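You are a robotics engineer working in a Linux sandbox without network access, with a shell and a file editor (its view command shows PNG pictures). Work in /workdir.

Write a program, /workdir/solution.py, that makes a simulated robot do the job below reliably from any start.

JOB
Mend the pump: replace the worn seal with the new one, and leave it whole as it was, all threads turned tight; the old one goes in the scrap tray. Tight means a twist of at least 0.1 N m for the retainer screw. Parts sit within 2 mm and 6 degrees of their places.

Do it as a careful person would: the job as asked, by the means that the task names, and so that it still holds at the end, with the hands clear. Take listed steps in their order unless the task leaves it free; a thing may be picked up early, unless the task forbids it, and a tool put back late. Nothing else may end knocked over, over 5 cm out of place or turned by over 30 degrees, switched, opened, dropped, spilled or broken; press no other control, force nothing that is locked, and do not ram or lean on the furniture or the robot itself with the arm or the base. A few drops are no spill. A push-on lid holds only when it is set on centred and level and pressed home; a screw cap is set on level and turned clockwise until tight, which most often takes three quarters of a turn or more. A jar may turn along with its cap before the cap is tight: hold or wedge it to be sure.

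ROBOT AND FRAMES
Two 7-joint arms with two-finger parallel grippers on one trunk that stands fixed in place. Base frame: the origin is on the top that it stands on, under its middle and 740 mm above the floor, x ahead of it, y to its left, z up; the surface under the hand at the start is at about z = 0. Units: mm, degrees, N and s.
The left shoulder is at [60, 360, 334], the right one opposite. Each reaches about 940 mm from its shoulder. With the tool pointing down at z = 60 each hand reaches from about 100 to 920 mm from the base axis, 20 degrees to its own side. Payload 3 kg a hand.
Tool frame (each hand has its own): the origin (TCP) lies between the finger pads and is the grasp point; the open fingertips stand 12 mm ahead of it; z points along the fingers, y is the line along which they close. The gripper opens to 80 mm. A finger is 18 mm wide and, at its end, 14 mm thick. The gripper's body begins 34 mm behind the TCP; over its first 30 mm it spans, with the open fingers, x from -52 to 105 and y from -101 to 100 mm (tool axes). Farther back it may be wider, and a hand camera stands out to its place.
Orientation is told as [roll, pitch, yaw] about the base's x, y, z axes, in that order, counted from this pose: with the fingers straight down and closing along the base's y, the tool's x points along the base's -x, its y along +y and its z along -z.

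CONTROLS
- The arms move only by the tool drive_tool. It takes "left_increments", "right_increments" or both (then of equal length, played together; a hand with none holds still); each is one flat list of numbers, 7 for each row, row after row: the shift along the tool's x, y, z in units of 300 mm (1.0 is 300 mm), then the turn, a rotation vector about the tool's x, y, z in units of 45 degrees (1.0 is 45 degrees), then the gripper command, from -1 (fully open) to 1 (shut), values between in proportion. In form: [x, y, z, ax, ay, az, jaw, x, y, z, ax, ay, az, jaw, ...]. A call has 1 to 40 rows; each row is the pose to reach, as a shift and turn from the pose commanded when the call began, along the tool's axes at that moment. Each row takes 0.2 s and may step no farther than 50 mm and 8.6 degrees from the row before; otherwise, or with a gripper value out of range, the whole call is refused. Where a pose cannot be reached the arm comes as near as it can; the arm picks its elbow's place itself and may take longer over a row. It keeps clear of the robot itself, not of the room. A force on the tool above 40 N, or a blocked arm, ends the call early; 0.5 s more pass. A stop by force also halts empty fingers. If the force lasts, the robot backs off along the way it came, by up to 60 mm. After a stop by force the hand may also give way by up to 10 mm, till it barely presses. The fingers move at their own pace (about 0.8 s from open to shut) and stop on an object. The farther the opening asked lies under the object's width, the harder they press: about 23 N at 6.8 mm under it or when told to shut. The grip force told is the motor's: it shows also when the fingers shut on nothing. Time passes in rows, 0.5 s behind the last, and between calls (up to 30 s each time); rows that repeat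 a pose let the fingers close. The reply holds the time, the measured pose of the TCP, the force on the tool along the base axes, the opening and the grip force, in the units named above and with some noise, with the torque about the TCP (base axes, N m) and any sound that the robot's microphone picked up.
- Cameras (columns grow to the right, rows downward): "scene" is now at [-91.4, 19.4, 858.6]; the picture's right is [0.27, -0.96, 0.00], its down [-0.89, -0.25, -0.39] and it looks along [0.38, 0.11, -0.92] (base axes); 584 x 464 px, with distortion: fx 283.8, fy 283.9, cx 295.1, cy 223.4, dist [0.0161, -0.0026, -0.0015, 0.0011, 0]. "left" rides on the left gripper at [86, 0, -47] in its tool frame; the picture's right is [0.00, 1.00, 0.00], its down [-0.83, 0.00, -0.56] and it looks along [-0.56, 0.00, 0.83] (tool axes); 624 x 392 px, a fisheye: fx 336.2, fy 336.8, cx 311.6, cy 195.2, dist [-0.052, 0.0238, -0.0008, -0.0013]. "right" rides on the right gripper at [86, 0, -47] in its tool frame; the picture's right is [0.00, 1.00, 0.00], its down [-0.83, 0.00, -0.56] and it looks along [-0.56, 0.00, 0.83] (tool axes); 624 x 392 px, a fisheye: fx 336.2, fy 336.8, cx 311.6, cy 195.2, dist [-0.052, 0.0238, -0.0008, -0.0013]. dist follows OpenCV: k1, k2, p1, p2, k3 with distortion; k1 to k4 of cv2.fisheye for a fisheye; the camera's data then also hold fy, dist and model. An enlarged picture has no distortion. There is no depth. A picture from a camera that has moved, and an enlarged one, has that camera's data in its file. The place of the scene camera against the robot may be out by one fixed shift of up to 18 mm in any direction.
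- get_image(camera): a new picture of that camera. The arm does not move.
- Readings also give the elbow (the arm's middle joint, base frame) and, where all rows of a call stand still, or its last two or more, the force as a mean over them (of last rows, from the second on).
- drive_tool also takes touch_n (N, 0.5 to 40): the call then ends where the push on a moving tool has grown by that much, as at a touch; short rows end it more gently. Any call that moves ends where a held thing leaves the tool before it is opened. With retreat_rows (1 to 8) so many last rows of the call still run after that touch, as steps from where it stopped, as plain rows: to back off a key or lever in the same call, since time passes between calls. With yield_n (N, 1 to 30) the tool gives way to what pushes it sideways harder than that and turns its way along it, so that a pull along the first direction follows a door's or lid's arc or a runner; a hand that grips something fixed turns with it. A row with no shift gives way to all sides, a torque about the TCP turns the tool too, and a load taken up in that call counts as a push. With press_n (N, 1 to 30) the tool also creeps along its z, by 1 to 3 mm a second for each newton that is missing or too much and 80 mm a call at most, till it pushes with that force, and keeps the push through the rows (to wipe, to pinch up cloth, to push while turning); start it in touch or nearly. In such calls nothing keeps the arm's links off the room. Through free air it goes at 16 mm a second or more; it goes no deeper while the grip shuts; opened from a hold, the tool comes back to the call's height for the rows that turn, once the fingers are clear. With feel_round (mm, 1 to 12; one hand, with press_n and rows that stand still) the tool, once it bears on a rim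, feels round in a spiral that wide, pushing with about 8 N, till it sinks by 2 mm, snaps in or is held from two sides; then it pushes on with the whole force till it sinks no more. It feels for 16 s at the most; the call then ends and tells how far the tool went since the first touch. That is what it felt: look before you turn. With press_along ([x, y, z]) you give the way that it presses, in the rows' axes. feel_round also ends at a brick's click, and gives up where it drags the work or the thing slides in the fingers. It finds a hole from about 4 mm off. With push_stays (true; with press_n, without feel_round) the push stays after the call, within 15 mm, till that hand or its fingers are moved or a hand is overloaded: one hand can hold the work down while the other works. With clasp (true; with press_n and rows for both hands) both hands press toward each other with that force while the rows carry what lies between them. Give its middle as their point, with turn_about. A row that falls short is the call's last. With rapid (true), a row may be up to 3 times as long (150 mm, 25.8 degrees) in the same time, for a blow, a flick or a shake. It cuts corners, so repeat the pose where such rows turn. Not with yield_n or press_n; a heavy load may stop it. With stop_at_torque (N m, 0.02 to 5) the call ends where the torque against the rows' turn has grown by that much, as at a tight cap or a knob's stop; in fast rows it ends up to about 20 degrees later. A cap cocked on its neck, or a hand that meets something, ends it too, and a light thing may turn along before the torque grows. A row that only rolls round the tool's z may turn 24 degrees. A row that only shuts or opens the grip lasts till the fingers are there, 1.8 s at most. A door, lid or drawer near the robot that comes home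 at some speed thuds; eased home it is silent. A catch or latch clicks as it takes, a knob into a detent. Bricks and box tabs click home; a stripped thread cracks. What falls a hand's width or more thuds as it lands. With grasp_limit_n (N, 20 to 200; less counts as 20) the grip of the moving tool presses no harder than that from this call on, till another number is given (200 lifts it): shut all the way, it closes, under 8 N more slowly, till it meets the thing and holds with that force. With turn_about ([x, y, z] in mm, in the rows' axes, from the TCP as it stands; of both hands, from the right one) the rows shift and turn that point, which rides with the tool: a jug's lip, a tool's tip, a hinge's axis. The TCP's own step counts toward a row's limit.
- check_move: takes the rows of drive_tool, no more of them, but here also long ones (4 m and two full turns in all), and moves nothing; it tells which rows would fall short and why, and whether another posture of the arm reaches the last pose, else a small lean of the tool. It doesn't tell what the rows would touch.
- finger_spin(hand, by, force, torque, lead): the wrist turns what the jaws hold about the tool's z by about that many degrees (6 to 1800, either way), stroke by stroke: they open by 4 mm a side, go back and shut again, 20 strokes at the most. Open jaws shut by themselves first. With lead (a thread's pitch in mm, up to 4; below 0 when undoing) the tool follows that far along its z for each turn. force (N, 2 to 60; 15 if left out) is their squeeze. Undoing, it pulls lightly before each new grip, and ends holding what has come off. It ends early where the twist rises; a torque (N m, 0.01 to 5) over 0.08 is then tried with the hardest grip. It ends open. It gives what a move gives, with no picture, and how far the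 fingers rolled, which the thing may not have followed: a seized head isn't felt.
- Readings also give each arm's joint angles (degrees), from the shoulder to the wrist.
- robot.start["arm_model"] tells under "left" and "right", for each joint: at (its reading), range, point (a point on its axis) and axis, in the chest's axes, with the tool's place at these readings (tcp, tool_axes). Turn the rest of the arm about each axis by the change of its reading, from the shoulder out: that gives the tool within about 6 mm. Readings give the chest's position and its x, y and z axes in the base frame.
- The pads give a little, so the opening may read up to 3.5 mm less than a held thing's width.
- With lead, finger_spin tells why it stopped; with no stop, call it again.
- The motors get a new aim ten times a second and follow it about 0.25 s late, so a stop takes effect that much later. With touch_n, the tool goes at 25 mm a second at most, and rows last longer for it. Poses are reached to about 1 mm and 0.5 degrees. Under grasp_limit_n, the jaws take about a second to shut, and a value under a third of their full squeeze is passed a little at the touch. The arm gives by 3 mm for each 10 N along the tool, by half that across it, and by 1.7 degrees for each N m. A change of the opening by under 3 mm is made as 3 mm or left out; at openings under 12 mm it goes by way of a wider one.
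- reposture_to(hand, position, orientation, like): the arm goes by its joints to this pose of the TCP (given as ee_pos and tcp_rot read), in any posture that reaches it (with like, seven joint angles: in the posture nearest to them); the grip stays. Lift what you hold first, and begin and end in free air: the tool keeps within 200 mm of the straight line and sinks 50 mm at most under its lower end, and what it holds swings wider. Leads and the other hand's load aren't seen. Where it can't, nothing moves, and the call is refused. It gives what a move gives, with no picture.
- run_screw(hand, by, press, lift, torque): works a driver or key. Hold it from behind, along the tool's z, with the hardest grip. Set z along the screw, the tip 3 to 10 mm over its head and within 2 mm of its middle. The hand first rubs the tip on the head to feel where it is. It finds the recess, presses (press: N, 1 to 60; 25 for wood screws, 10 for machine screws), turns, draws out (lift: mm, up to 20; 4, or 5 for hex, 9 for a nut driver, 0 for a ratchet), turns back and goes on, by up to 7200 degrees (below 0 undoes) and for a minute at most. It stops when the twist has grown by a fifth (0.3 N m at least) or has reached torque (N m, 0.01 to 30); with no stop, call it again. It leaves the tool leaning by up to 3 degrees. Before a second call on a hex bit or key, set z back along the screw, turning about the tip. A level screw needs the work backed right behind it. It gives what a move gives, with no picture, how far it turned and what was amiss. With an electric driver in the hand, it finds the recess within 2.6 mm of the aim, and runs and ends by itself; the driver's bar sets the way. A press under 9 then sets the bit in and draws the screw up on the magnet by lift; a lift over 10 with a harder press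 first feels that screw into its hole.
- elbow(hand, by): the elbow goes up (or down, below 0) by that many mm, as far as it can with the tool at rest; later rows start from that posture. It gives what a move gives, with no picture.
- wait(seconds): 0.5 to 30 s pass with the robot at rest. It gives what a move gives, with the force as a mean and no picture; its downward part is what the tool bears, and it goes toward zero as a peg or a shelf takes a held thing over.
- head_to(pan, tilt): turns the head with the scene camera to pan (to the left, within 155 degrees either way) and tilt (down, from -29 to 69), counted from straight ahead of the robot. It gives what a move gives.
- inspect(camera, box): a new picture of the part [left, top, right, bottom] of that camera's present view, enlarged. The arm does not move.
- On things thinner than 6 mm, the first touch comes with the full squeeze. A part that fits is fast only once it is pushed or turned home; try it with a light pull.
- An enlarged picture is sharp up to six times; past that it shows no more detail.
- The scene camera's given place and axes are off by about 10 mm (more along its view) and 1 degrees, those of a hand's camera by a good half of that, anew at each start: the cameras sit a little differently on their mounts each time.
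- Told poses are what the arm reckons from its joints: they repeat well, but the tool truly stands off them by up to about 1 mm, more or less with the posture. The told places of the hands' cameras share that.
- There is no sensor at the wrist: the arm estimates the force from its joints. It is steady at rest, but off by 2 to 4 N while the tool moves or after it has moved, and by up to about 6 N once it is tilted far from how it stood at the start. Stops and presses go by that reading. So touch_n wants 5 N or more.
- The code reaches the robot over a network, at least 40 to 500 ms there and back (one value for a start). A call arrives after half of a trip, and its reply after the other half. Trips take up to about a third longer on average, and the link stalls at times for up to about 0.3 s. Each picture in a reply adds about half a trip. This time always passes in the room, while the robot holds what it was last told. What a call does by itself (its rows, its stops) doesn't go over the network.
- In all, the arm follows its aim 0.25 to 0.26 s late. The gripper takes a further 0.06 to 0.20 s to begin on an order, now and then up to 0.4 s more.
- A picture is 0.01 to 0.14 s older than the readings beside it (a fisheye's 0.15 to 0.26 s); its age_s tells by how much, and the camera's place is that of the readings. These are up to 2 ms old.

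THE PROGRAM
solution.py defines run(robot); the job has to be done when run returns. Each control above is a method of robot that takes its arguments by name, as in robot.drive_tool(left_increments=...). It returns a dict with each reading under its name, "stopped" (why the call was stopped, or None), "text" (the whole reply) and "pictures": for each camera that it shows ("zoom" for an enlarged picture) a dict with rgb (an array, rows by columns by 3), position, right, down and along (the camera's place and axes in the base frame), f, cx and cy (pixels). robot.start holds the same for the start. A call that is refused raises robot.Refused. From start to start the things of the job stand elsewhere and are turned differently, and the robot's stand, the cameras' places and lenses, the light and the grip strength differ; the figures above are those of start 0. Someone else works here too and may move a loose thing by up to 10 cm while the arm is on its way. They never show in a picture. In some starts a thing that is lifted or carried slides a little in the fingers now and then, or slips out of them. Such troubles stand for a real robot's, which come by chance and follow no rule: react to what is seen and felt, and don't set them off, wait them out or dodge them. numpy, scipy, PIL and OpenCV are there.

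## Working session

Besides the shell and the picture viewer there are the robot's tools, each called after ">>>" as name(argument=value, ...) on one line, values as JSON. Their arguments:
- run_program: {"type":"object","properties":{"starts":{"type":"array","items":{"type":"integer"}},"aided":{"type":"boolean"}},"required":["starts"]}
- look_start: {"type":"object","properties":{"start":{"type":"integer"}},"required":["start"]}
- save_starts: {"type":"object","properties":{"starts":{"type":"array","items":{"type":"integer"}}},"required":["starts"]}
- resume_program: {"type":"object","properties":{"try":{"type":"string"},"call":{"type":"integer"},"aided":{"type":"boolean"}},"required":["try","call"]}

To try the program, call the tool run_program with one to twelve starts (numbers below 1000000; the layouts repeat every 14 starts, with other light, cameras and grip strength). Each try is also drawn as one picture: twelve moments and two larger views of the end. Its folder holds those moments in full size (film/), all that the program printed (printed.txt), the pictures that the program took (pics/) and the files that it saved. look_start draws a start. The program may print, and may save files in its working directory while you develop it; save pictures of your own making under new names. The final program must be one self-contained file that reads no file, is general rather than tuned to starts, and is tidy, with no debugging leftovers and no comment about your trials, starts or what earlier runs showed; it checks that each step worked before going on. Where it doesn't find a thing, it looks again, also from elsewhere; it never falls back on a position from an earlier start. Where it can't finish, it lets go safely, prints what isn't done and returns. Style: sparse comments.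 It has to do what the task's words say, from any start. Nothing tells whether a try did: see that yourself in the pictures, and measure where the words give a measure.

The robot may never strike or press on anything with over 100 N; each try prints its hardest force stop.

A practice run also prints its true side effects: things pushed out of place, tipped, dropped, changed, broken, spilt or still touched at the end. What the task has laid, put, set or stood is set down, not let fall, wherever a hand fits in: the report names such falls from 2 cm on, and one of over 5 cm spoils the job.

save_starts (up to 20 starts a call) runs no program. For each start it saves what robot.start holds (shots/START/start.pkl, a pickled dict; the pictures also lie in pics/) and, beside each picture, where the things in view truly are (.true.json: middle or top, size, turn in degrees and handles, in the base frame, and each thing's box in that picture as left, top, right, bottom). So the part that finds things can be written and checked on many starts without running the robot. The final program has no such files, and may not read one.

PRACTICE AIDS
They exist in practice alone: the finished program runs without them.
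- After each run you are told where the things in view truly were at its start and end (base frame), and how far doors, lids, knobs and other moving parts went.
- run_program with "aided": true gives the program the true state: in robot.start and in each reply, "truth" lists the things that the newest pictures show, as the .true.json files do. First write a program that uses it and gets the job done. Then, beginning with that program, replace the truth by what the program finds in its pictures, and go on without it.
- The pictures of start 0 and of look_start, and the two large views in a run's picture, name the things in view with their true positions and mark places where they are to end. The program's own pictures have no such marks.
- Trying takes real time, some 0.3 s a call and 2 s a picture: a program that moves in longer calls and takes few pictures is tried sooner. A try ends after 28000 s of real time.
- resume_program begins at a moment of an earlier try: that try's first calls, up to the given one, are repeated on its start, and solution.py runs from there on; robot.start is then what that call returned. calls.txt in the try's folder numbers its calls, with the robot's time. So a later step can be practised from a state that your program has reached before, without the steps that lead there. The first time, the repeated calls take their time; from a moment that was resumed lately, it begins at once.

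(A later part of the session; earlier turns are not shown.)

View /workdir/pics/m.png

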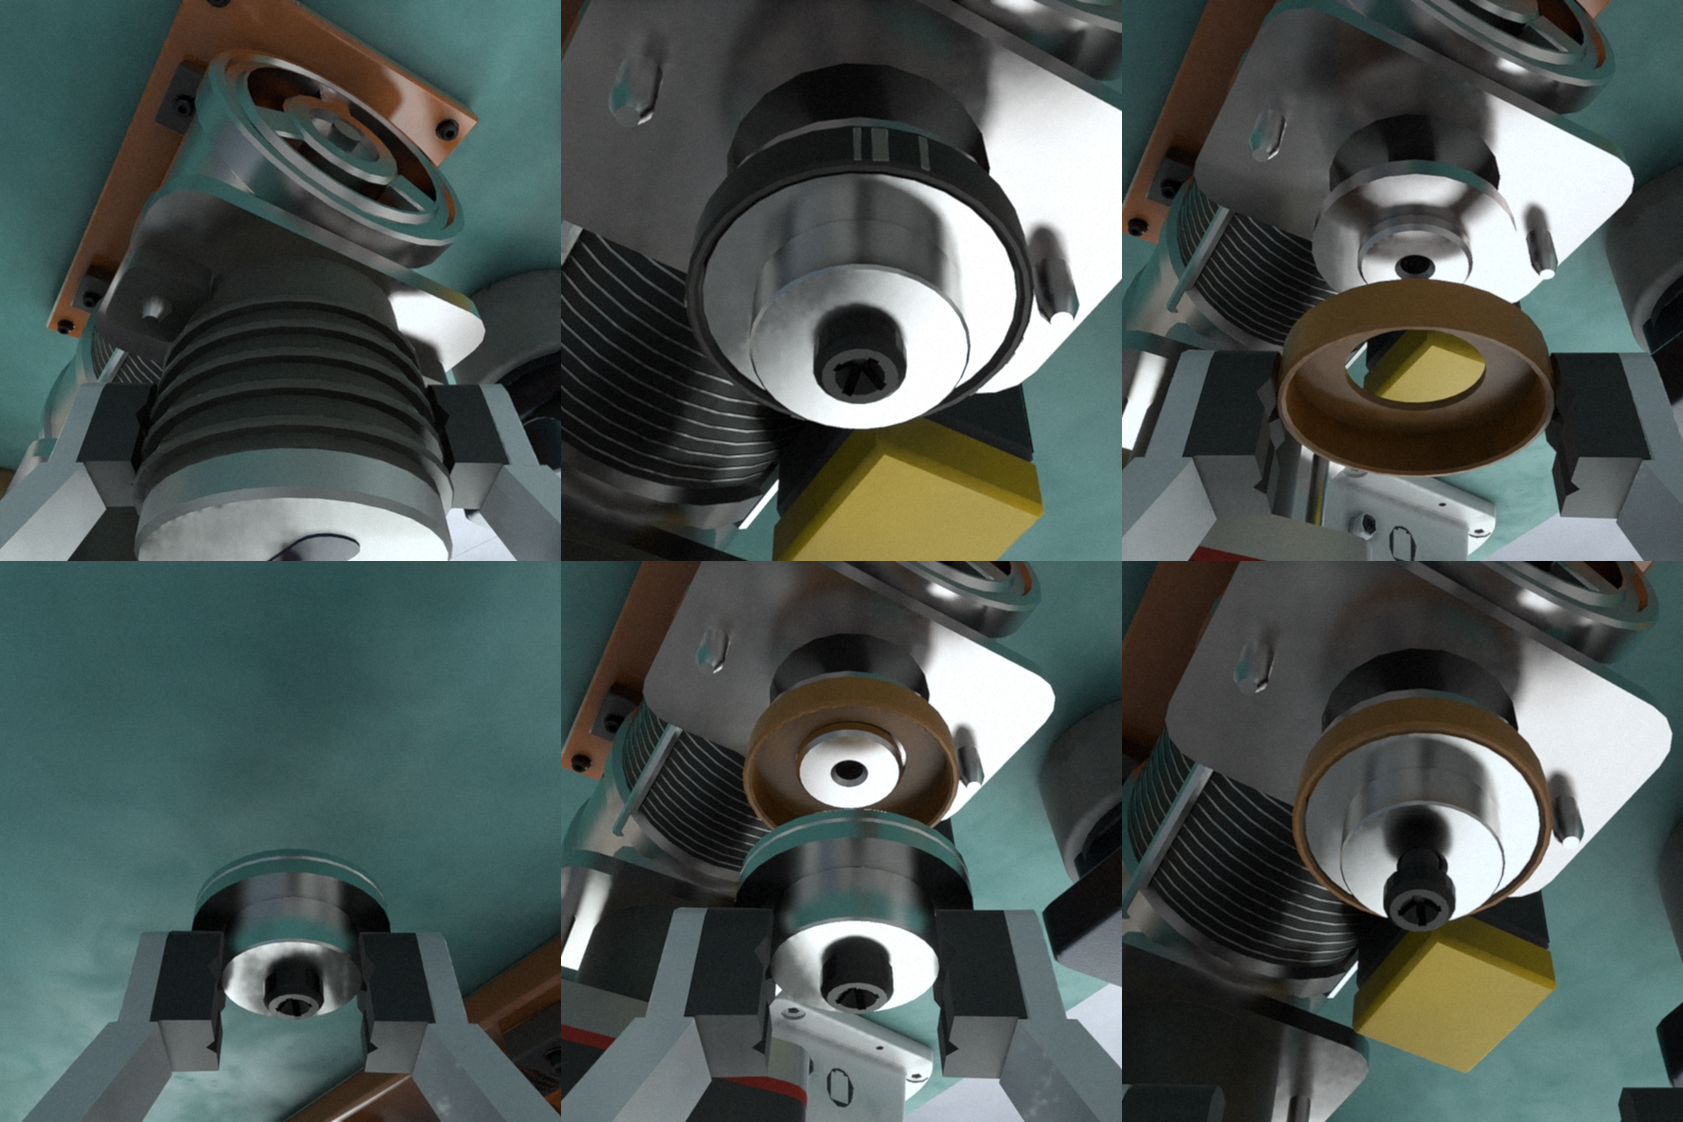

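```bash
cd /workdir && ls -la . dev && cat dev/motion.py
```

```text
.:
total 72
drwxr-xr-x  8 agent agent  4096 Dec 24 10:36 .
drwxr-xr-x 22 root  root   4096 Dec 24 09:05 ..
drwxr-xr-x  2 agent agent  4096 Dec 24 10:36 __pycache__
drwxr-xr-x  2 agent agent  4096 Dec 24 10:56 dev
-rwxr-xr-x  1 agent agent   224 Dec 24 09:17 last.sh
-rw-r--r--  1 agent agent  1064 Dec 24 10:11 lg.py
-rw-r--r--  1 agent agent   786 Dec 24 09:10 mont.py
-rw-r--r--  1 agent agent  1823 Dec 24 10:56 off.py
drwxr-xr-x  2 agent agent  4096 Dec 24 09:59 pics
drwxr-xr-x 40 agent agent  4096 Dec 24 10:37 runs
drwxr-xr-x 16 agent agent  4096 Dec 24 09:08 shots
-rw-r--r--  1 agent agent 19008 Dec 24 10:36 solution.py
drwxr-xr-x  3 agent agent  4096 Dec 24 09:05 start0
-rw-r--r--  1 agent agent   377 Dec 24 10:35 tags.py

dev:
total 112
drwxr-xr-x 2 agent agent 4096 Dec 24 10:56 .
drwxr-xr-x 8 agent agent 4096 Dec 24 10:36 ..
-rw-r--r-- 1 agent agent 1787 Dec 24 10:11 debug.py
-rw-r--r-- 1 agent agent 1019 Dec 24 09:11 e1.py
-rw-r--r-- 1 agent agent  963 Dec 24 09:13 e2.py
-rw-r--r-- 1 agent agent 1070 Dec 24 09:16 e3.py
-rw-r--r-- 1 agent agent  975 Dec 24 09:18 e4.py
-rw-r--r-- 1 agent agent  834 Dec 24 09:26 e5.py
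-rw-r--r-- 1 agent agent 1999 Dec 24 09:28 e6.py
-rw-r--r-- 1 agent agent  366 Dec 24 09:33 e7.py
-rw-r--r-- 1 agent agent 1497 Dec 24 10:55 fix.pkl
-rw-r--r-- 1 agent agent 1732 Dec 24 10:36 h.py
-rw-r--r-- 1 agent agent 5736 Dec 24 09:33 lib0.py
-rw-r--r-- 1 agent agent 6416 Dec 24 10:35 motion.py
-rw-r--r-- 1 agent agent  895 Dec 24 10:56 shapes.py
-rw-r--r-- 1 agent agent 8403 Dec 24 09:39 t1.py
-rw-r--r-- 1 agent agent 9073 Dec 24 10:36 t2.py
-rw-r--r-- 1 agent agent 6941 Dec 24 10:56 vision.py
-rw-r--r-- 1 agent agent 9686 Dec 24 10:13 x.py
import numpy as np
import cv2
from scipy.optimize import least_squares
from scipy.spatial.transform import Rotation as Rot

UP = np.array([0.0, 0.0, 1.0])
DOWN = np.diag([-1.0, 1.0, -1.0])


class Trouble(Exception):
    """A step did not work and cannot be put right."""


def vec(*a):
    return np.array(a, float)


def at_height(p, z):
    return vec(p[0], p[1], z)


def heading(deg):
    return vec(np.cos(np.radians(deg)), np.sin(np.radians(deg)), 0)


def bearing(v):
    return float(np.degrees(np.arctan2(v[1], v[0])))


def wrap(deg, period=360):
    return (deg + period / 2) % period - period / 2


def frame(yaw, pitch=0.0, roll=0.0):
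    return Rot.from_euler("xyz", [roll, pitch, yaw], degrees=True).as_matrix() @ DOWN


def angles(R):
    return Rot.from_matrix(R @ DOWN).as_euler("xyz", degrees=True)


class Link:
    """The robot's controls and its newest readings."""

    def __init__(self, robot):
        self.robot = robot
        self.now = robot.start

    def __call__(self, name, **args):
        reply = getattr(self.robot, name)(**args)
        if "left_ee_pos" in reply:
            self.now = reply
        return reply


class Arm:
    def __init__(self, link, side):
        self.link, self.side = link, side
        self.model = link.robot.start["arm_model"][side]
        self.chest = vec(*link.now["chest position"])
        self.shoulder = self.chest + self.model["point"][0]
        self.opening = 80.0

    def read(self, name):
        return np.array(self.link.now[f"{self.side}_{name}"], float)

    p = property(lambda self: self.read("ee_pos"))
    R = property(lambda self: frame(*self.read("tcp_rot")[::-1]))
    q = property(lambda self: self.read("joint angles"))
    gap = property(lambda self: float(self.read("finger_gap")))

    def pose_at(self, q):
        m, R, t = self.model, np.eye(3), self.chest
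        for axis, point, turn in zip(m["axis"], np.array(m["point"]), np.subtract(q, m["at"])):
            S = Rot.from_rotvec(np.radians(turn) * np.array(axis)).as_matrix()
            t, R = t + R @ (point - S @ point), R @ S
        return R @ m["tcp"] + t, Rot.from_matrix(R @ np.transpose(m["tool_axes"])).as_matrix()

    def play(self, poses, **options):
        """Sends poses as rows; returns why the move stopped, if it did."""
        poses = list(poses)
        while poses:
            p0, R0, rows = self.p, self.R, []
            while poses and len(rows) < 40:
                turn = Rot.from_matrix(R0.T @ poses[0][1]).as_rotvec(degrees=True)
                if np.linalg.norm(turn) > 170:
                    break
                rows.append([*(R0.T @ (poses.pop(0)[0] - p0) / 300), *(turn / 45), 1 - self.opening / 40])
            reply = self.link("drive_tool", **{f"{self.side}_increments": np.ravel(rows).tolist()}, **options)
            if reply["stopped"]:
                return reply["stopped"]
            if poses and "out of reach" in reply["text"]:
                return "out of reach"
        return None

    def follow(self, way, step=40.0, rest=1, **options):
        p, R, legs = self.p, self.R, []
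        for p1, R1 in way:
            turn = Rot.from_matrix(R.T @ R1).as_rotvec()
            rows = max(np.linalg.norm(p1 - p) / step, np.degrees(np.linalg.norm(turn)) / 7.5, 1e-3)
            legs.append((p, R, p1 - p, turn, rows))
            p, R = p1, R1
        ends = np.cumsum([0] + [leg[4] for leg in legs])
        pace = np.ones(int(np.ceil(ends[-1])))
        if step > 10 and ends[-1] > 1:
            pace = np.r_[0.5, pace[1:], 0.5]
        poses = []
        for s in np.cumsum(pace) / pace.sum() * ends[-1]:
            k = int(np.clip(np.searchsorted(ends, s) - 1, 0, len(legs) - 1))
            p, R, shift, turn, rows = legs[k]
            u = (s - ends[k]) / rows
            poses.append((p + shift * u, R @ Rot.from_rotvec(turn * u).as_matrix()))
        return self.play(poses + poses[-1:] * rest, **options)

    def go(self, p, R=None, **options):
        return self.follow([(np.array(p, float), self.R if R is None else R)], **options)

    def rise(self, by, **options):
        return self.go(self.p + UP * by, **options)

    def settle(self, p, R, within=0.4, tries=3):
        for _ in range(tries):
            if np.linalg.norm(self.p - p) < within:
                break
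            self.go(p, R, step=8, rest=0)

    def grip(self, opening, **options):
        self.opening = opening
        self.play([(self.p, self.R)], **options)

    def press(self, force, seconds, **options):
        return self.play([(self.p, self.R)] * round(seconds * 5), press_n=force, **options)

    def posture(self, p, R):
        """Joint angles for a pose, with the elbow up."""
        sign, az = self.model["axis"][0][2], bearing(p - self.shoulder)
        low, high = np.transpose(self.model["range"])
        twist = wrap(sign * (az - bearing(R[:, 1]) + 90) + 45) - 45

        def miss(q):
            p1, R1 = self.pose_at(q)
            return np.r_[p1 - p, 200 * Rot.from_matrix(R.T @ R1).as_rotvec(), 0.05 * q[2]]

        seed = np.clip([sign * az, 0, 0, 130, 0, 50, twist], low + 1, high - 1)
        return least_squares(miss, seed, bounds=(low, high), max_nfev=25).x

    def joint_way(self, *postures):
        q, way = self.q, []
        for q1 in np.array(postures, float):
            way += [self.pose_at(q + (q1 - q) * k / 8) for k in range(1, 9)]
            q = q1
        return way

    def reposture(self, q):
        p, R = self.pose_at(q)
        self.link("reposture_to", hand=self.side, position=p.tolist(), orientation=angles(R).tolist(),
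                  like=[float(a) for a in q])

    def straighten(self):
        q = self.posture(self.p, self.R)
        if np.abs(q - self.q).max() > 14:
            try:
                self.link("reposture_to", hand=self.side, position=self.p.tolist(), orientation=angles(self.R).tolist(), like=q.tolist())
            except self.link.robot.Refused:
                pass

    def swing(self, *poses):
        """A long move by way of the joints, with the elbow up."""
        self.straighten()
        q, way = self.posture(self.p, self.R), []
        for pose in poses:
            q1 = self.posture(*pose)
            way += [self.pose_at(q + (q1 - q) * k / 8) for k in range(1, 8)] + [pose]
            q = q1
        stopped = self.follow(way)
        if not stopped:
            self.straighten()
        return stopped
```

```bash
cd /workdir && cat dev/t2.py dev/h.py dev/debug.py
```

```text
def check(a,poses):
    p0,R0,rows=a.p,a.R,[]
    for p,R in poses: rows+=[*(R0.T@(p-p0)/300),*(Rot.from_matrix(R0.T@R).as_rotvec(degrees=True)/45),1-a.opening/40]
    return a.link("check_move",**{a.side+"_increments":[float(x) for x in rows]})["text"]
def main(link,L,Rt):
    np.set_printoptions(suppress=True)
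    C=at_height(T("finned cylinder"),0); W=frame(120); top=C+UP*154; TR=DBG["truth"]
    rng=np.random.default_rng(int(abs(L.p[1])*10))
    def ok(a,s,p):
        if s or np.linalg.norm(a.p-p)>6:
            say("!!!! carry stopped",DBG["n"],str(s)[:90],np.round(a.p-p)); wide(a,"lost"); link("wait",seconds=1); wide(a,"lost"); wide(a,"lost","scene"); raise Trouble("carry")
    def over(a,p,R,z):
        ok(a,a.follow([(at_height(a.p,max(z,a.p[2])),a.R),(at_height(p,max(z,p[2])),R),(p,R)]),p)
    def swing(a,*poses): ok(a,a.swing(*poses),poses[-1][0])
    def lower(a,p,R,steps=(12,6,3)):
        for d in steps: a.go(p+UP*d,R,step=5,rest=0)
    def held(a,w,name):
        if abs(a.gap-w)>4 or a.read("grasp_force")<2.5: say("!!!! not held",DBG["n"],name,a.gap); wide(a,"lost"); return False
        return True
    def take(name,dz,w,opening,lift,tag,rad,R=W,**grip):
        for k in range(3):
            L.opening=min(80,w+18); t0=T(name)
            over(L,T(name)+UP*100-R[:,2]*dz,R,200); wide(L,tag+"_wide")
            L.go(T(name)+UP*45-R[:,2]*dz,R); zoom(L,T(name),rad,tag+"_near")
            if TR[name]["tilt"]>20: raise Trouble("tipped "+name)
            p=T(name)-R[:,2]*dz
            L.go(p+UP*4,R,step=12,rest=0); L.go(p,R,step=4,rest=0); L.settle(p,R,0.6,1)
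            if np.linalg.norm(T(name)-t0)>3: say("!!!! moved",DBG["n"],name,T(name)-t0)
            L.grip(opening,**grip)
            s=L.rise(10,step=1.5,rest=0) or L.rise(lift-10,step=6)
            if s: say("!!!! lift",DBG["n"],name,s[:90])
            zoom(L,L.p-UP*(dz+10),rad+15,tag+"_up")
            if held(L,w,name): return
        raise Trouble(name)
    def put(p,dz,opening,R=W,z=200):
        over(L,p+UP*(dz+10),R,z)
        L.go(p+UP*(dz-4),R,step=1.5,touch_n=5,rest=0)
        L.grip(opening); L.rise(50,step=12)
    AWAY=(vec(480,-420,400),frame(35)); LW=L.pose_at([25,-25,0,125,0,80,0]); LP=(C+[20,0,280],W)
    swing(Rt,AWAY)
    swing(L,L.pose_at(MID),LP)
    CS,RS=C+[240,-130,0],C+[150,-20,0]
    take("finned cylinder",7,57,0,55,"cyl",48,grasp_limit_n=200)
    put(CS,31,80)
    over(L,C+UP*200,W,200); zoom(L,C+UP*138,32,"stack")
    L.rise(100); L.follow(L.joint_way(MID,PARK)); L.reposture(PARK)
    Rt.follow([(vec(400,-150,380),frame(100)),(vec(280,60,350),frame(180)),(vec(250,260,330),frame(180))]); wide(Rt,"drv_wide")
    E="electric cross screwdriver"
    for k in range(3):
        D=at_height(T(E),0); G=frame(270+TR[E]["yaw"]); Rt.opening=80
        Rt.go(D+UP*275,G); zoom(Rt,D+UP*226,45,"drv_near")
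        if np.linalg.norm(at_height(T(E),0)-D)>3: say("!!!! driver moved",T(E)-D)
        D=at_height(T(E),0); G=frame(270+TR[E]["yaw"])
        Rt.go(D+UP*240,G); Rt.go(D+UP*198,G,step=12); Rt.settle(D+UP*198,G,0.7,1)
        Rt.grip(0,grasp_limit_n=200)
        s=Rt.rise(80,step=8); zoom(Rt,Rt.p-UP*190,60,"drv_up")
        if s: say("!!!! lift",DBG["n"],E,s[:90])
        if held(Rt,42,E): break
        if TR[E]["tilt"]>20: raise Trouble("tipped driver")
    V=frame(90)
    Rt.straighten()
    ok(Rt,Rt.follow([(D+[15,-80,300],G)]),D+[15,-80,300]); Rt.straighten()
    ok(Rt,Rt.follow([(D+[20,-160,450],G),(C+[80,100,450],frame(150)),(C+[130,-40,450],V)]),C+[130,-40,450]); Rt.straighten()
    def screw(way):
        swing(Rt,(C+[130,-40,400],V)); zoom(Rt,Rt.p-UP*180,30,"tip"); wide(Rt,"drv_held")
        Rt.go(C+UP*375,V); zoom(Rt,C+UP*160,30,"aim0")
        tip=vec(*TR[E+" shaft"]["pivot"]); off=tip-Rt.p; say("tip offset",off.round(1))
        head=TR["retainer screw"]; head=at_height(head["centre"],head["foot_top_z"][1])
        lower(Rt,head-off,V,(10,4)); zoom(Rt,C+UP*150,30,"aim")
        Rt.go(head-off-UP*8,V,step=1,touch_n=6,rest=0); zs=[float(Rt.p[2])]
        for k in range(6):
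            z=Rt.p[2]; Rt.press(14,2); zs.append((float(Rt.p[2]),float(Rt.read("ft_torque")[2]),link.now["text"].count("click")))
            if k>1 and way*(Rt.p[2]-z)<0.3: break
        zoom(Rt,C+UP*150,30,"ran")
        Rt.rise(12,step=2,rest=0); Rt.rise(35,step=6); zoom(Rt,C+UP*160,35,"after")
        say("screw",zs,TR["retainer screw"]["foot_top_z"])
    screw(+1)
    swing(Rt,(C+[130,-40,400],V),AWAY)
    L.follow(L.joint_way(MID)); swing(L,LP)
    L.opening=44; L.go(C+UP*196,W); zoom(L,C+UP*139,32,"ret_near")
    p=C+UP*152.5; res=[]
    stuck=lambda: T("worn seal")[2]>135.5
    for k in range(12):
        L.go(p+UP*4,W,step=12,rest=0); L.go(p,W,step=4,rest=0)
        L.grip(0,grasp_limit_n=25); p0=L.p; zoom(L,C+UP*136,32,"ret_grip")
        L.play([(p0+UP*i*0.6+W[:,1]*(1,1,-1,-1)[i%4]*(k%2),W) for i in range(1,12)]+[(p0+UP*z,W) for z in (8,11,14,17,17)])
        zoom(L,C+UP*138,32,"ret_stuck" if stuck() else "ret_free")
        res.append(f"S{TR['worn seal']['tilt']}" if stuck() else "ok")
        if not stuck(): break
        L.go(p0+UP*7,W,step=4,rest=0); L.go(p0-UP*3,W,step=1.2,touch_n=5,rest=0); L.grip(36)
    say(" ".join(res))
    L.rise(22,step=6); zoom(L,L.p-UP*22,47,"ret_up"); held(L,25,"ret")
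    put(RS,21.5,50); zoom(L,RS+UP*10,32,"ret_down")
    take("worn seal",9,42,40.5,30,"worn",32)
    def polar(az,r,z): return at_height(L.shoulder+heading(az)*r,z)
    def leaning(az,lean,yaw): return Rot.from_rotvec(heading(az+90)*lean,degrees=True).as_matrix()@frame(yaw)
    L.rise(140); swing(L,(polar(-20,380,320),frame(-60)),(polar(50,320,320),leaning(50,10,0))); wide(L,"tray_wide")
    Y=at_height(T("scrap tray"),4); az=bearing(Y-L.shoulder); Y=Y+[7,0,0]; r=np.linalg.norm((Y-L.shoulder)[:2])
    YR=leaning(az,max(0,(320-r)/4),0)
    ok(L,L.go(Y+UP*110,YR),Y+UP*110); wide(L,"tray_near")
    put(Y,13,48,YR,100); wide(L,"tray_done")
    L.go(polar(50,320,320),leaning(50,10,0)); swing(L,(polar(-20,380,320),frame(-60)),(C+[20,0,320],W)); L.go(C+UP*195,W); zoom(L,C+UP*132,32,"bare")
    N=T("new seal"); via=vec(N[0]+70,C[1]-40,230); L.go(via,frame(185))
    for lean in (0,13,20):
        NR=frame(185,-lean)
        if check(L,[(N+UP*z,NR) for z in (180,110,55,9)]).startswith("every"): break
    L.go(via,NR)
    take("new seal",8.5,42,40.5,30,"new",32,NR)
    def fit(name,zc,dz,clear,opening,tag,rad,R=W):
        over(L,C+UP*(zc+dz+clear+18),R,200); zoom(L,L.p-UP*(dz+10),rad,tag+"_over")
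        if "cyl" in name: R=frame(120-wrap(TR[name]["yaw"]+90))
        off=T(name)-L.p; s=[tag,off.round(1),TR[name]["tilt"]]; off[:2]*=np.abs(off[:2])>1.2
        p=C+UP*zc-off
        lower(L,p,R,(clear+8,clear+4,clear+1.5))
        L.go(p-UP*3,R,step=1,touch_n=6,rest=0); s.append(round(L.p[2]-p[2],1))
        if L.p[2]-p[2]>1.5:
            zoom(L,L.p-UP*(dz+10),rad,tag+"_short"); L.press(12,2); s.append(round(L.p[2]-p[2],1))
        if L.p[2]-p[2]>1.5: L.press(10,2,feel_round=2); s.append(round(L.p[2]-p[2],1))
        L.grip(opening); L.rise(50,step=10); zoom(L,C+UP*(zc+5),rad,tag+"_set"); say(*s,T(name)-C,TR[name]["tilt"])
    L.rise(200-L.p[2]); L.go(via,NR)
    fit("new seal",134,9,6,56,"new",40,frame(120,-lean))
    take("seal retainer",13,25.4,0,30,"ret2",32,grasp_limit_n=25)
    fit("seal retainer",138.8,12.3,12,45,"ret",40)
    S=vec(390,-10,532); az=-105; SR=frame(az+90); SL=frame(az,-88); B="way bar (green end pushed in: it drives in; red: o"
    def switch(sign):
        bar=S-UP*92
        swing(L,(bar-heading(az)*110,SL)); swing(Rt,(S-[0,100,0],SR)); Rt.go(S,SR)
        L.opening=80; L.go(bar-heading(az)*60,SL); wide(L,"bar_far"); zoom(L,bar,50,"bar_zoom")
        g=SR[:,0]*sign; p=vec(*TR[B]["centre"])-g*5-UP*3-heading(az)*4; print("bar",p-bar)
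        L.go(p+g*3,SL,step=15); wide(L,"bar_in")
        L.go(p-g*8,SL,step=5,rest=0)
        L.go(p-g*25,SL,step=1.5,touch_n=12,rest=0); say("switch",round((p-L.p)@g,1),link.now["text"].count("click"),TR[B]["now"],L.read("contact_force"))
        L.go(p-g*5,SL,step=5); L.go(bar-heading(az)*60,SL); zoom(L,bar,50,"bar_done")
        L.go(bar-heading(az)*110,SL); Rt.go(S-[0,100,0],SR); swing(L,LW)
    L.rise(100); swing(L,LW)
    switch(+1)
    screw(-1)
    swing(Rt,(C+[130,-40,400],V),AWAY)
    switch(-1)
    L.follow(L.joint_way(PARK)); L.reposture(PARK)
    swing(Rt,(C+[80,100,450],frame(150)))
    ok(Rt,Rt.follow([(D+[20,-160,450],G),(D+[15,-80,300],G),(D+UP*285,G)]),D+UP*285); zoom(Rt,Rt.p-UP*200,70,"block")
    off=vec(*TR[E+" shaft"]["pivot"])-Rt.p; K=at_height(T("tool block"),70)-off
    lower(Rt,K,G,(10,4)); zoom(Rt,Rt.p-UP*195,40,"block2")
    for k in range(5):
        Rt.go(K-UP*68,G,step=3,touch_n=10)
        if Rt.p[2]<K[2]-60: break
    say("driver down",k,Rt.p-K)
    Rt.grip(80); Rt.rise(80,step=15); wide(Rt,"drv_back")
    Rt.go(D+[15,-80,320],G); swing(Rt,(C+[100,100,400],frame(150)),AWAY)
    L.follow(L.joint_way(MID)); swing(L,LP)
    take("finned cylinder",7,57,0,30,"cyl2",48,grasp_limit_n=200)
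    fit("finned cylinder",134,7,41,80,"cyl",55)
    L.rise(100); wide(L,"end")

def project(pic,P):
    P=np.atleast_2d(np.array(P,float)); A=np.array([pic["right"],pic["down"],pic["along"]])
    c=(P-pic["position"])@A.T
    r=np.hypot(c[:,0],c[:,1]); t=np.arctan2(r,c[:,2]); k=pic["dist"]
    s=t*(1+k[0]*t**2+k[1]*t**4+k[2]*t**6+k[3]*t**8)/np.maximum(r,1e-9); xy=c[:,:2]*s[:,None]
    return xy*[pic["f"],pic.get("fy",pic["f"])]+[pic["cx"],pic["cy"]]
SHOTS=[]
def keep(tag,a,pic):
    SHOTS.append(dict(tag=tag,side=a.side,p=a.p,R=a.R,gap=a.gap,pic=pic,n=DBG["n"],truth=dict(DBG["truth"])))
def zoom(a,P,rad,tag):
    p,R=a.p,a.R
    c=dict(position=p+R@[86,0,-47],right=R@[0,1,0],down=R@[-.8275,0,-.5615],along=R@[-.5615,0,.8275],f=336.2,cx=311.6,cy=195.2,dist=[-0.052,0.0238,-0.0008,-0.0013])
    u,v=project(c,P)[0]; r=max(52,min(195,336*rad/np.linalg.norm(np.array(P)-c["position"])))
    u=np.clip(u,r,624-r); v=np.clip(v,r,392-r)
    keep(tag,a,a.link("inspect",camera=a.side,box=[int(x) for x in (u-r,v-r,u+r,v+r)])["pictures"]["zoom"])
def wide(a,tag,cam=None):
    cam=cam or a.side
    keep(tag,a,a.link("get_image",camera=cam)["pictures"][cam])
def T(name):
    t=DBG["truth"][name]; return vec(*(t.get("centre") or t["top"]))

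PARK=[15,-50,0,115,0,160,-45]; MID=[30,-20,0,120,0,80,-100]
def run(robot):
    if "arm_model" not in robot.start: robot.start["arm_model"]=pickle.load(open("/workdir/shots/0/start.pkl","rb"))["arm_model"]
    link=Link(robot); L,Rt=Arm(link,"left"),Arm(link,"right")
    for a in (L,Rt): a.opening=0 if a.read("grasp_force")>10 else a.gap
    for t in robot.start.get("truth") or []: DBG["truth"][t["name"]]=t
    try: main(link,L,Rt)
    except Exception: print(traceback.format_exc()); say(traceback.format_exc()[-80:])
    pickle.dump(SHOTS,open("shots.pkl","wb"))

# ---- development only
import traceback, pickle
_call = Link.__call__
import builtins
_LOG = open("log.txt","w")
def print(*a):
    builtins.print(*a, file=_LOG); _LOG.flush()
def say(*a):
    print(*a); builtins.print(*a)
DBG = dict(n=0, truth={}, prev={})
def _logged(self, name, **args):
    DBG["n"] += 1
    try:
        o = _call(self, name, **args)
    except self.robot.Refused as e:
        print(DBG["n"], name, "REFUSED", e); raise
    for t in o.get("truth") or []:
        DBG["truth"][t["name"]] = t
    h = args.get("hand") or ("left" if "left_increments" in args else "right" if "right_increments" in args else None)
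    if h and name != "check_move":
        extra = [l[:160] for l in o["text"].split("\n") if not l.startswith(("clock","left_","right_","chest","head pan","stopped in","stops so far")) and "joints allow" not in l]
        opts = {k: v for k, v in args.items() if not k.endswith("increments") and k not in ("hand","position","orientation","like")}
        print(DBG["n"], name[:5], h[0], o["clock"], o[h+"_ee_pos"], o[h+"_tcp_rot"], "F", o[h+"_contact_force"], "Tz", o[h+"_ft_torque"][2], "g", o[h+"_finger_gap"], o[h+"_grasp_force"], "q", [round(x) for x in o[h+"_joint angles"]], opts or "", str(o["stopped"] or "")[:110], extra or "")
    elif name in ("inspect", "get_image"):
        print(DBG["n"], name, args.get("camera"))
    ch = []
    for t in o.get("truth") or []:
        if "shaft" in t["name"]: continue
        s = (t.get("centre") or t.get("top"), t.get("yaw"), t.get("tilt")) if "now" not in t else t["now"]
        key = t["name"] + str("top" in t)
        if DBG["prev"].get(key) != s: ch.append(f"{t['name'][:14]} {s}")
        DBG["prev"][key] = s
    if ch: print("      T:", "; ".join(ch))
    return o
Link.__call__ = _logged
```

```bash
cd /workdir && cat dev/vision.py dev/shapes.py off.py tags.py lg.py
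```

```text
class View:
    """A picture and its camera; `fix` corrects the camera's place and axes."""

    def __init__(self, picture, fix=np.zeros(6)):
        self.picture = picture
        self.rgb = picture["rgb"].astype(np.float32) / 255 if "rgb" in picture else None
        axes = Rot.from_matrix([picture["right"], picture["down"], picture["along"]]).as_matrix()
        self.eye = picture["position"] + fix[:3] @ axes
        self.axes = Rot.from_rotvec(fix[3:], degrees=True).as_matrix() @ axes
        self.f = vec(picture["f"], picture.get("fy", picture["f"]))
        self.middle = vec(picture["cx"], picture["cy"])

    def project(self, points):
        c = (np.asarray(points, float) - self.eye) @ self.axes.T
        xy = c[..., :2] / np.maximum(c[..., 2:], 1e-3)
        if "dist" in self.picture:
            k, r = self.picture["dist"], np.linalg.norm(xy, axis=-1, keepdims=True) + 1e-9
            t = np.arctan(r) if self.picture.get("model") == "fisheye" else np.minimum(r, 2)
            xy = xy * t / r * (1 + k[0] * t**2 + k[1] * t**4)
        return xy * self.f + self.middle

    def scale(self, point):
        """Pixels to the millimetre."""
        return self.f[0] / np.linalg.norm(point - self.eye)

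    def sees(self, points):
        uv = self.project(points)
        return np.all((uv > 2) & (uv < vec(*self.rgb.shape[1::-1]) - 3), axis=-1)

    def blurred(self, sigma):
        return cv2.GaussianBlur(self.rgb, (0, 0), max(sigma, 0.6))

    def colours(self, points, sigma=1.0):
        return sample(self.blurred(sigma), self.project(points), cv2.BORDER_CONSTANT)

    def plan(self, centre, half, step, R=np.eye(3)):
        """The picture laid out on a plane: its colours and their places."""
        s = np.arange(-half, half + step / 2, step)
        grid = centre + s[:, None, None] * R[:, 0] + s[None, :, None] * R[:, 1]
        return self.colours(grid, 0.5 * step * self.scale(centre)), grid


def sample(image, uv, border=cv2.BORDER_REPLICATE):
    flat = uv.reshape(-1, uv.shape[-2], 2).astype(np.float32)
    return cv2.remap(image, flat, None, cv2.INTER_LINEAR, borderMode=border).reshape(*uv.shape[:-1], -1)


def tinted(rgb, hue, spread, saturation, value=0.06):
    h, s, v = cv2.split(cv2.cvtColor(rgb.reshape(-1, 1, 3), cv2.COLOR_RGB2HSV))
    return ((np.abs(wrap(h - hue)) < spread) & (s > saturation) & (v > value)).reshape(rgb.shape[:-1])


class Blob:
    """The convex patch that a piece of a mask covers on a plan."""

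    def __init__(self, outline, grid):
        hull = cv2.convexHull(outline)
        inside = cv2.fillConvexPoly(np.zeros(grid.shape[:2], np.uint8), hull, 1) > 0
        self.points = grid[inside]
        self.centre = self.points.mean(0)
        self.along = np.linalg.eigh(np.cov(self.points.T))[1][:, -1]
        _, size, turn = cv2.minAreaRect(hull)
        self.width, self.length = (np.sort(size) + 1) * np.linalg.norm(grid[1, 0] - grid[0, 0])
        self.turn = wrap(-turn, 90)


def blobs(mask, grid, close=1):
    mask = cv2.morphologyEx(mask.astype(np.uint8), cv2.MORPH_OPEN, np.ones((3, 3)))
    mask = cv2.morphologyEx(mask, cv2.MORPH_CLOSE, cv2.getStructuringElement(cv2.MORPH_ELLIPSE, (close, close)))
    outlines = cv2.findContours(mask, cv2.RETR_EXTERNAL, cv2.CHAIN_APPROX_SIMPLE)[0]
    return [Blob(outline, grid) for outline in outlines]


class Shape:
    """A turned part: its rims (radius, height), its solid rings and any further lines."""

    def __init__(self, rims, rings, lines=()):
        lines = [circle(r, z) for r, z in rims] + list(lines)
        self.points = np.vstack(lines)
        self.tangents = np.vstack([np.gradient(line, axis=0) for line in lines])
        self.rings = np.array(rings, float)

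    def visible(self, eye):
        ray = (eye - self.points) / np.linalg.norm(eye - self.points, axis=1, keepdims=True)
        on_ray = self.points + np.arange(0.8, 70, 0.5)[:, None, None] * ray
        r, z = np.linalg.norm(on_ray[..., :2], axis=-1)[..., None], on_ray[..., 2:]
        inner, outer, foot, top = self.rings.T
        return ~np.any((r >= inner) & (r < outer - 0.2) & (z > foot) & (z < top - 0.2), axis=(0, 2))


def circle(radius, z, centre=(0, 0), arc=(0, 360)):
    a = np.radians(np.arange(*arc, 360 / int(14 + 1.6 * radius)))
    return np.c_[centre[0] + radius * np.cos(a), centre[1] + radius * np.sin(a), np.full(len(a), z)]


def edge_field(view):
    """Thin edges, each as its strength times its doubled direction."""
    image = np.sqrt(view.blurred(1.2) + 0.01)
    gx, gy = cv2.Sobel(image, cv2.CV_32F, 1, 0), cv2.Sobel(image, cv2.CV_32F, 0, 1)
    power = (gx**2 + gy**2).mean(-1) + 1e-12
    floor = 1.5 * np.median(np.sqrt(power)) + 0.008
    thin = cv2.Canny((gx * 4000).astype(np.int16), (gy * 4000).astype(np.int16),
                     2500 * floor, 4500 * floor, L2gradient=True) > 0
    field = np.dstack([(gx**2 - gy**2).mean(-1), 2 * (gx * gy).mean(-1)])
    return (field * (thin / (power + floor**2))[..., None]).astype(np.float32)


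class Fit:
    """The pose, within `spread` (mm and degrees, axes of R) of a guess, that lays a shape on the edges."""

    def __init__(self, view, shape, p, spread, R=np.eye(3), pivot=0.0):
        shown = shape.visible(R.T @ (view.eye - p)) & view.sees(p + shape.points @ R.T)
        self.p, self.R, self.score = p, R, 0.0
        if shown.sum() < 12:
            return
        points, field = shape.points[shown], edge_field(view)
        way = view.project(p + (points + 0.1 * shape.tangents[shown]) @ R.T) - view.project(p + points @ R.T)
        doubled = 2 * np.arctan2(way[:, 0], -way[:, 1])
        wanted = np.c_[np.cos(doubled), np.sin(doubled)]

        def poses(x):
            turned = R @ Rot.from_rotvec(x[:, 3:], degrees=True).as_matrix()
            return p + x[:, :3] @ R.T + pivot * (R[:, 2] - turned[:, :, 2]), turned

        rng, spread = np.random.default_rng(0), np.r_[spread, np.zeros(6 - len(spread))]
        x = rng.uniform(-1, 1, (2500, 6)) * spread
        x[:400] *= 0.25
        for blur in np.geomspace(np.clip(spread[:3].max() / 12, 0.4, 1.5), 0.15, 11):
            sigma = max(blur * view.scale(p), 1.2)
            places, turns = poses(x)
            uv = view.project(places[:, None] + points @ turns.transpose(0, 2, 1))
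            met = sample(cv2.GaussianBlur(field, (0, 0), sigma), uv, cv2.BORDER_CONSTANT)
            scores = np.einsum("knc,nc->k", met, wanted) * 2.5 * sigma / len(points)
            best = x[np.argsort(-scores)[:30]]
            a, b, c = best[rng.integers(30, size=(3, 300))]
            jitter = rng.normal(size=(300, 6)) * blur * [0.5, 0.5, 0.5, 1.5, 1.5, 1.5]
            x = np.clip(np.vstack([best, a + rng.uniform(0, 0.9, (300, 1)) * (b - c) + jitter]), -spread, spread)
        (self.p,), (self.R,) = poses(best[:1])
        self.score = float(scores.max())

    @property
    def tilt(self):
        return float(np.degrees(np.arccos(np.clip(self.R[2, 2], -1, 1))))


def stroke(a, b, count):
    return np.linspace(vec(*a), vec(*b), count)


REED = [circle(5, 48.4, (0, 10), (0, 180)), circle(5, 48.4, (0, -10), (180, 360)),
        stroke((5, -10, 48.4), (5, 10, 48.4), 24), stroke((-5, -10, 48.4), (-5, 10, 48.4), 24)]
FINS = [(28.5, z) for z in (17, 20.7, 22.8, 26.7, 28.8, 32.7, 34.8, 38.7)]
CYLINDER = Shape([(25, 48), (26, 47), (26, 42.2)] + FINS, [(0, 28.5, 17, 38.7), (0, 26, 0, 47), (0, 25, 0, 48)], REED)
BOSS = [(10.1, 4.2), (11, 3.2), (11, 1.2)]
BORE = [(3.8, 4.2), (2.8, 3.2)]
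CUP = [(20.7, 8.1), (19.8, 8.1), (21.5, 0.8)]
WALL = [(19.9, 21.5, 0, 7), (19.9, 20.7, 0, 8), (11.2, 21.5, 0, 1.2)]
KNOB = [(12.2, 15), (12.7, 14.5), (12.7, 4), (18.8, 4), (19.4, 3.4), (19.4, 0.8)]
SEAL = Shape(CUP + [(11.2, 1.3)], WALL)
PISTON = Shape(BOSS + BORE, [(3.8, 10.4, 0, 4.2), (3, 11, 0, 3.2)])
RETAINER = Shape(KNOB, [(0, 19.4, 0, 3.6), (0, 12.7, 0, 14.7)])
import pickle
exec(open('/workdir/dev/motion.py').read())
class Rb: start=pickle.load(open('/workdir/shots/0/start.pkl','rb'))
link=Link(Rb); L,Rt=Arm(link,'left'),Arm(link,'right')
np.set_printoptions(suppress=True,precision=1,linewidth=150)
exec(open('/workdir/dev/vision.py').read())
from mont import mont
def shots(r): return pickle.load(open(f'/workdir/runs/{r}/shots.pkl','rb'))
def u8(x): return (np.clip(x,0,1)*255).astype(np.uint8)
def TT(s,name):
    t=s['truth'][name]; return vec(*(t.get('centre') or t['top']))
R12=[f'012_start{k}' for k in (0,1,2,7,11,12)]
FIX=pickle.load(open('/workdir/dev/fix.pkl','rb'))
def VW(r,s): return View(s['pic'],FIX[r,s['side']][:6])
exec(open('/workdir/dev/shapes.py').read())
def overlay(v,shape,f,col=(0,255,0),im=None):
    im=u8(np.sqrt(v.rgb)).copy() if im is None else im; sh=shape.visible(f.R.T@(v.eye-f.p))
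    for u in v.project(f.p+shape.points[sh]@f.R.T): cv2.circle(im,tuple(int(round(a)) for a in np.clip(u,-9999,9999)),1,col,-1)
    return im
from scipy.ndimage import maximum_filter
def accum(items,rs,zs,arcs=((-176,176),(-95,95),(85,275)),top=10):
    for arc in arcs:
        A=0
        for v,p,R in items:
            fld=cv2.GaussianBlur(edge_field(v),(0,0),1.2)*3
            a=np.radians(bearing(R.T@(v.eye-p))+np.linspace(*arc,48))
            d=np.c_[np.cos(a),np.sin(a),0*a]@R.T; t=np.c_[-np.sin(a),np.cos(a),0*a]@R.T
            P=p+rs[None,:,None,None]*d+zs[:,None,None,None]*R[:,2]
            uv=v.project(P); w=v.project(P+t*.1)-uv; db=2*np.arctan2(w[...,0],-w[...,1])
            m=sample(fld,uv); A=A+(m[...,0]*np.cos(db)+m[...,1]*np.sin(db)).mean(-1)/len(items)
        pk=sorted(np.argwhere(A==maximum_filter(A,5)),key=lambda p:-A[tuple(p)])[:top]
        print(arc,len(items),' '.join(f'({rs[j]:.2f},{zs[i]:.1f}){A[i,j]:.2f}' for i,j in pk))
import pickle,sys
from mont import mont
# usage: tags.py run1,run2 tag1,tag2 cols scale
ims=[]
for r in sys.argv[1].split(','):
    S=pickle.load(open(f'runs/{r}/shots.pkl','rb'))
    s=[s for s in S if s['tag'] in sys.argv[2].split(',')]
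    print(r,[(x['tag'],x['n']) for x in s]); ims+=[x['pic']['rgb'] for x in s]
mont(ims,'pics/m.png',int(sys.argv[3]),float(sys.argv[4]))
import sys,re,os
d=sys.argv[1]; rng=[tuple(map(int,r.split('-'))) for r in sys.argv[2].split(',')]
keep=sys.argv[3].split(',') if len(sys.argv)>3 else None
n=0
for l in open(f'/workdir/runs/{d}/'+('log.txt' if os.path.exists(f'/workdir/runs/{d}/log.txt') else 'printed.txt')):
    l=l.rstrip()
    m=re.match(r'(\d+) ',l)
    if m: n=int(m.group(1))
    if not any(a<=n<=b for a,b in rng) or l.startswith('....'): continue
    if re.match(r'\d+ (inspect|get_image)',l): continue
    if l.startswith('      T:') and keep is not None:
        it=[x for x in l[9:].split('; ') if any(k in x for k in keep)]
        if not it: continue
        l='     T: '+'; '.join(it)
    l=re.sub(r'stopped in row (\d+) \(.*? hand\): (the force on the tool )?',r'STOP\1 ',l)
    l=l.replace('changed by as much as was asked','touch'); l=re.sub(r'; the commanded pose.*?( \[|$)',r'\1',l)
    l=re.sub(r'(left|right) hand out of reach, approached as far as the arm can','OOR',l)
    l=l.replace('.0,',',').replace('.0]',']').replace(', ',',').replace('drive ','')
    print(l[:260])
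```

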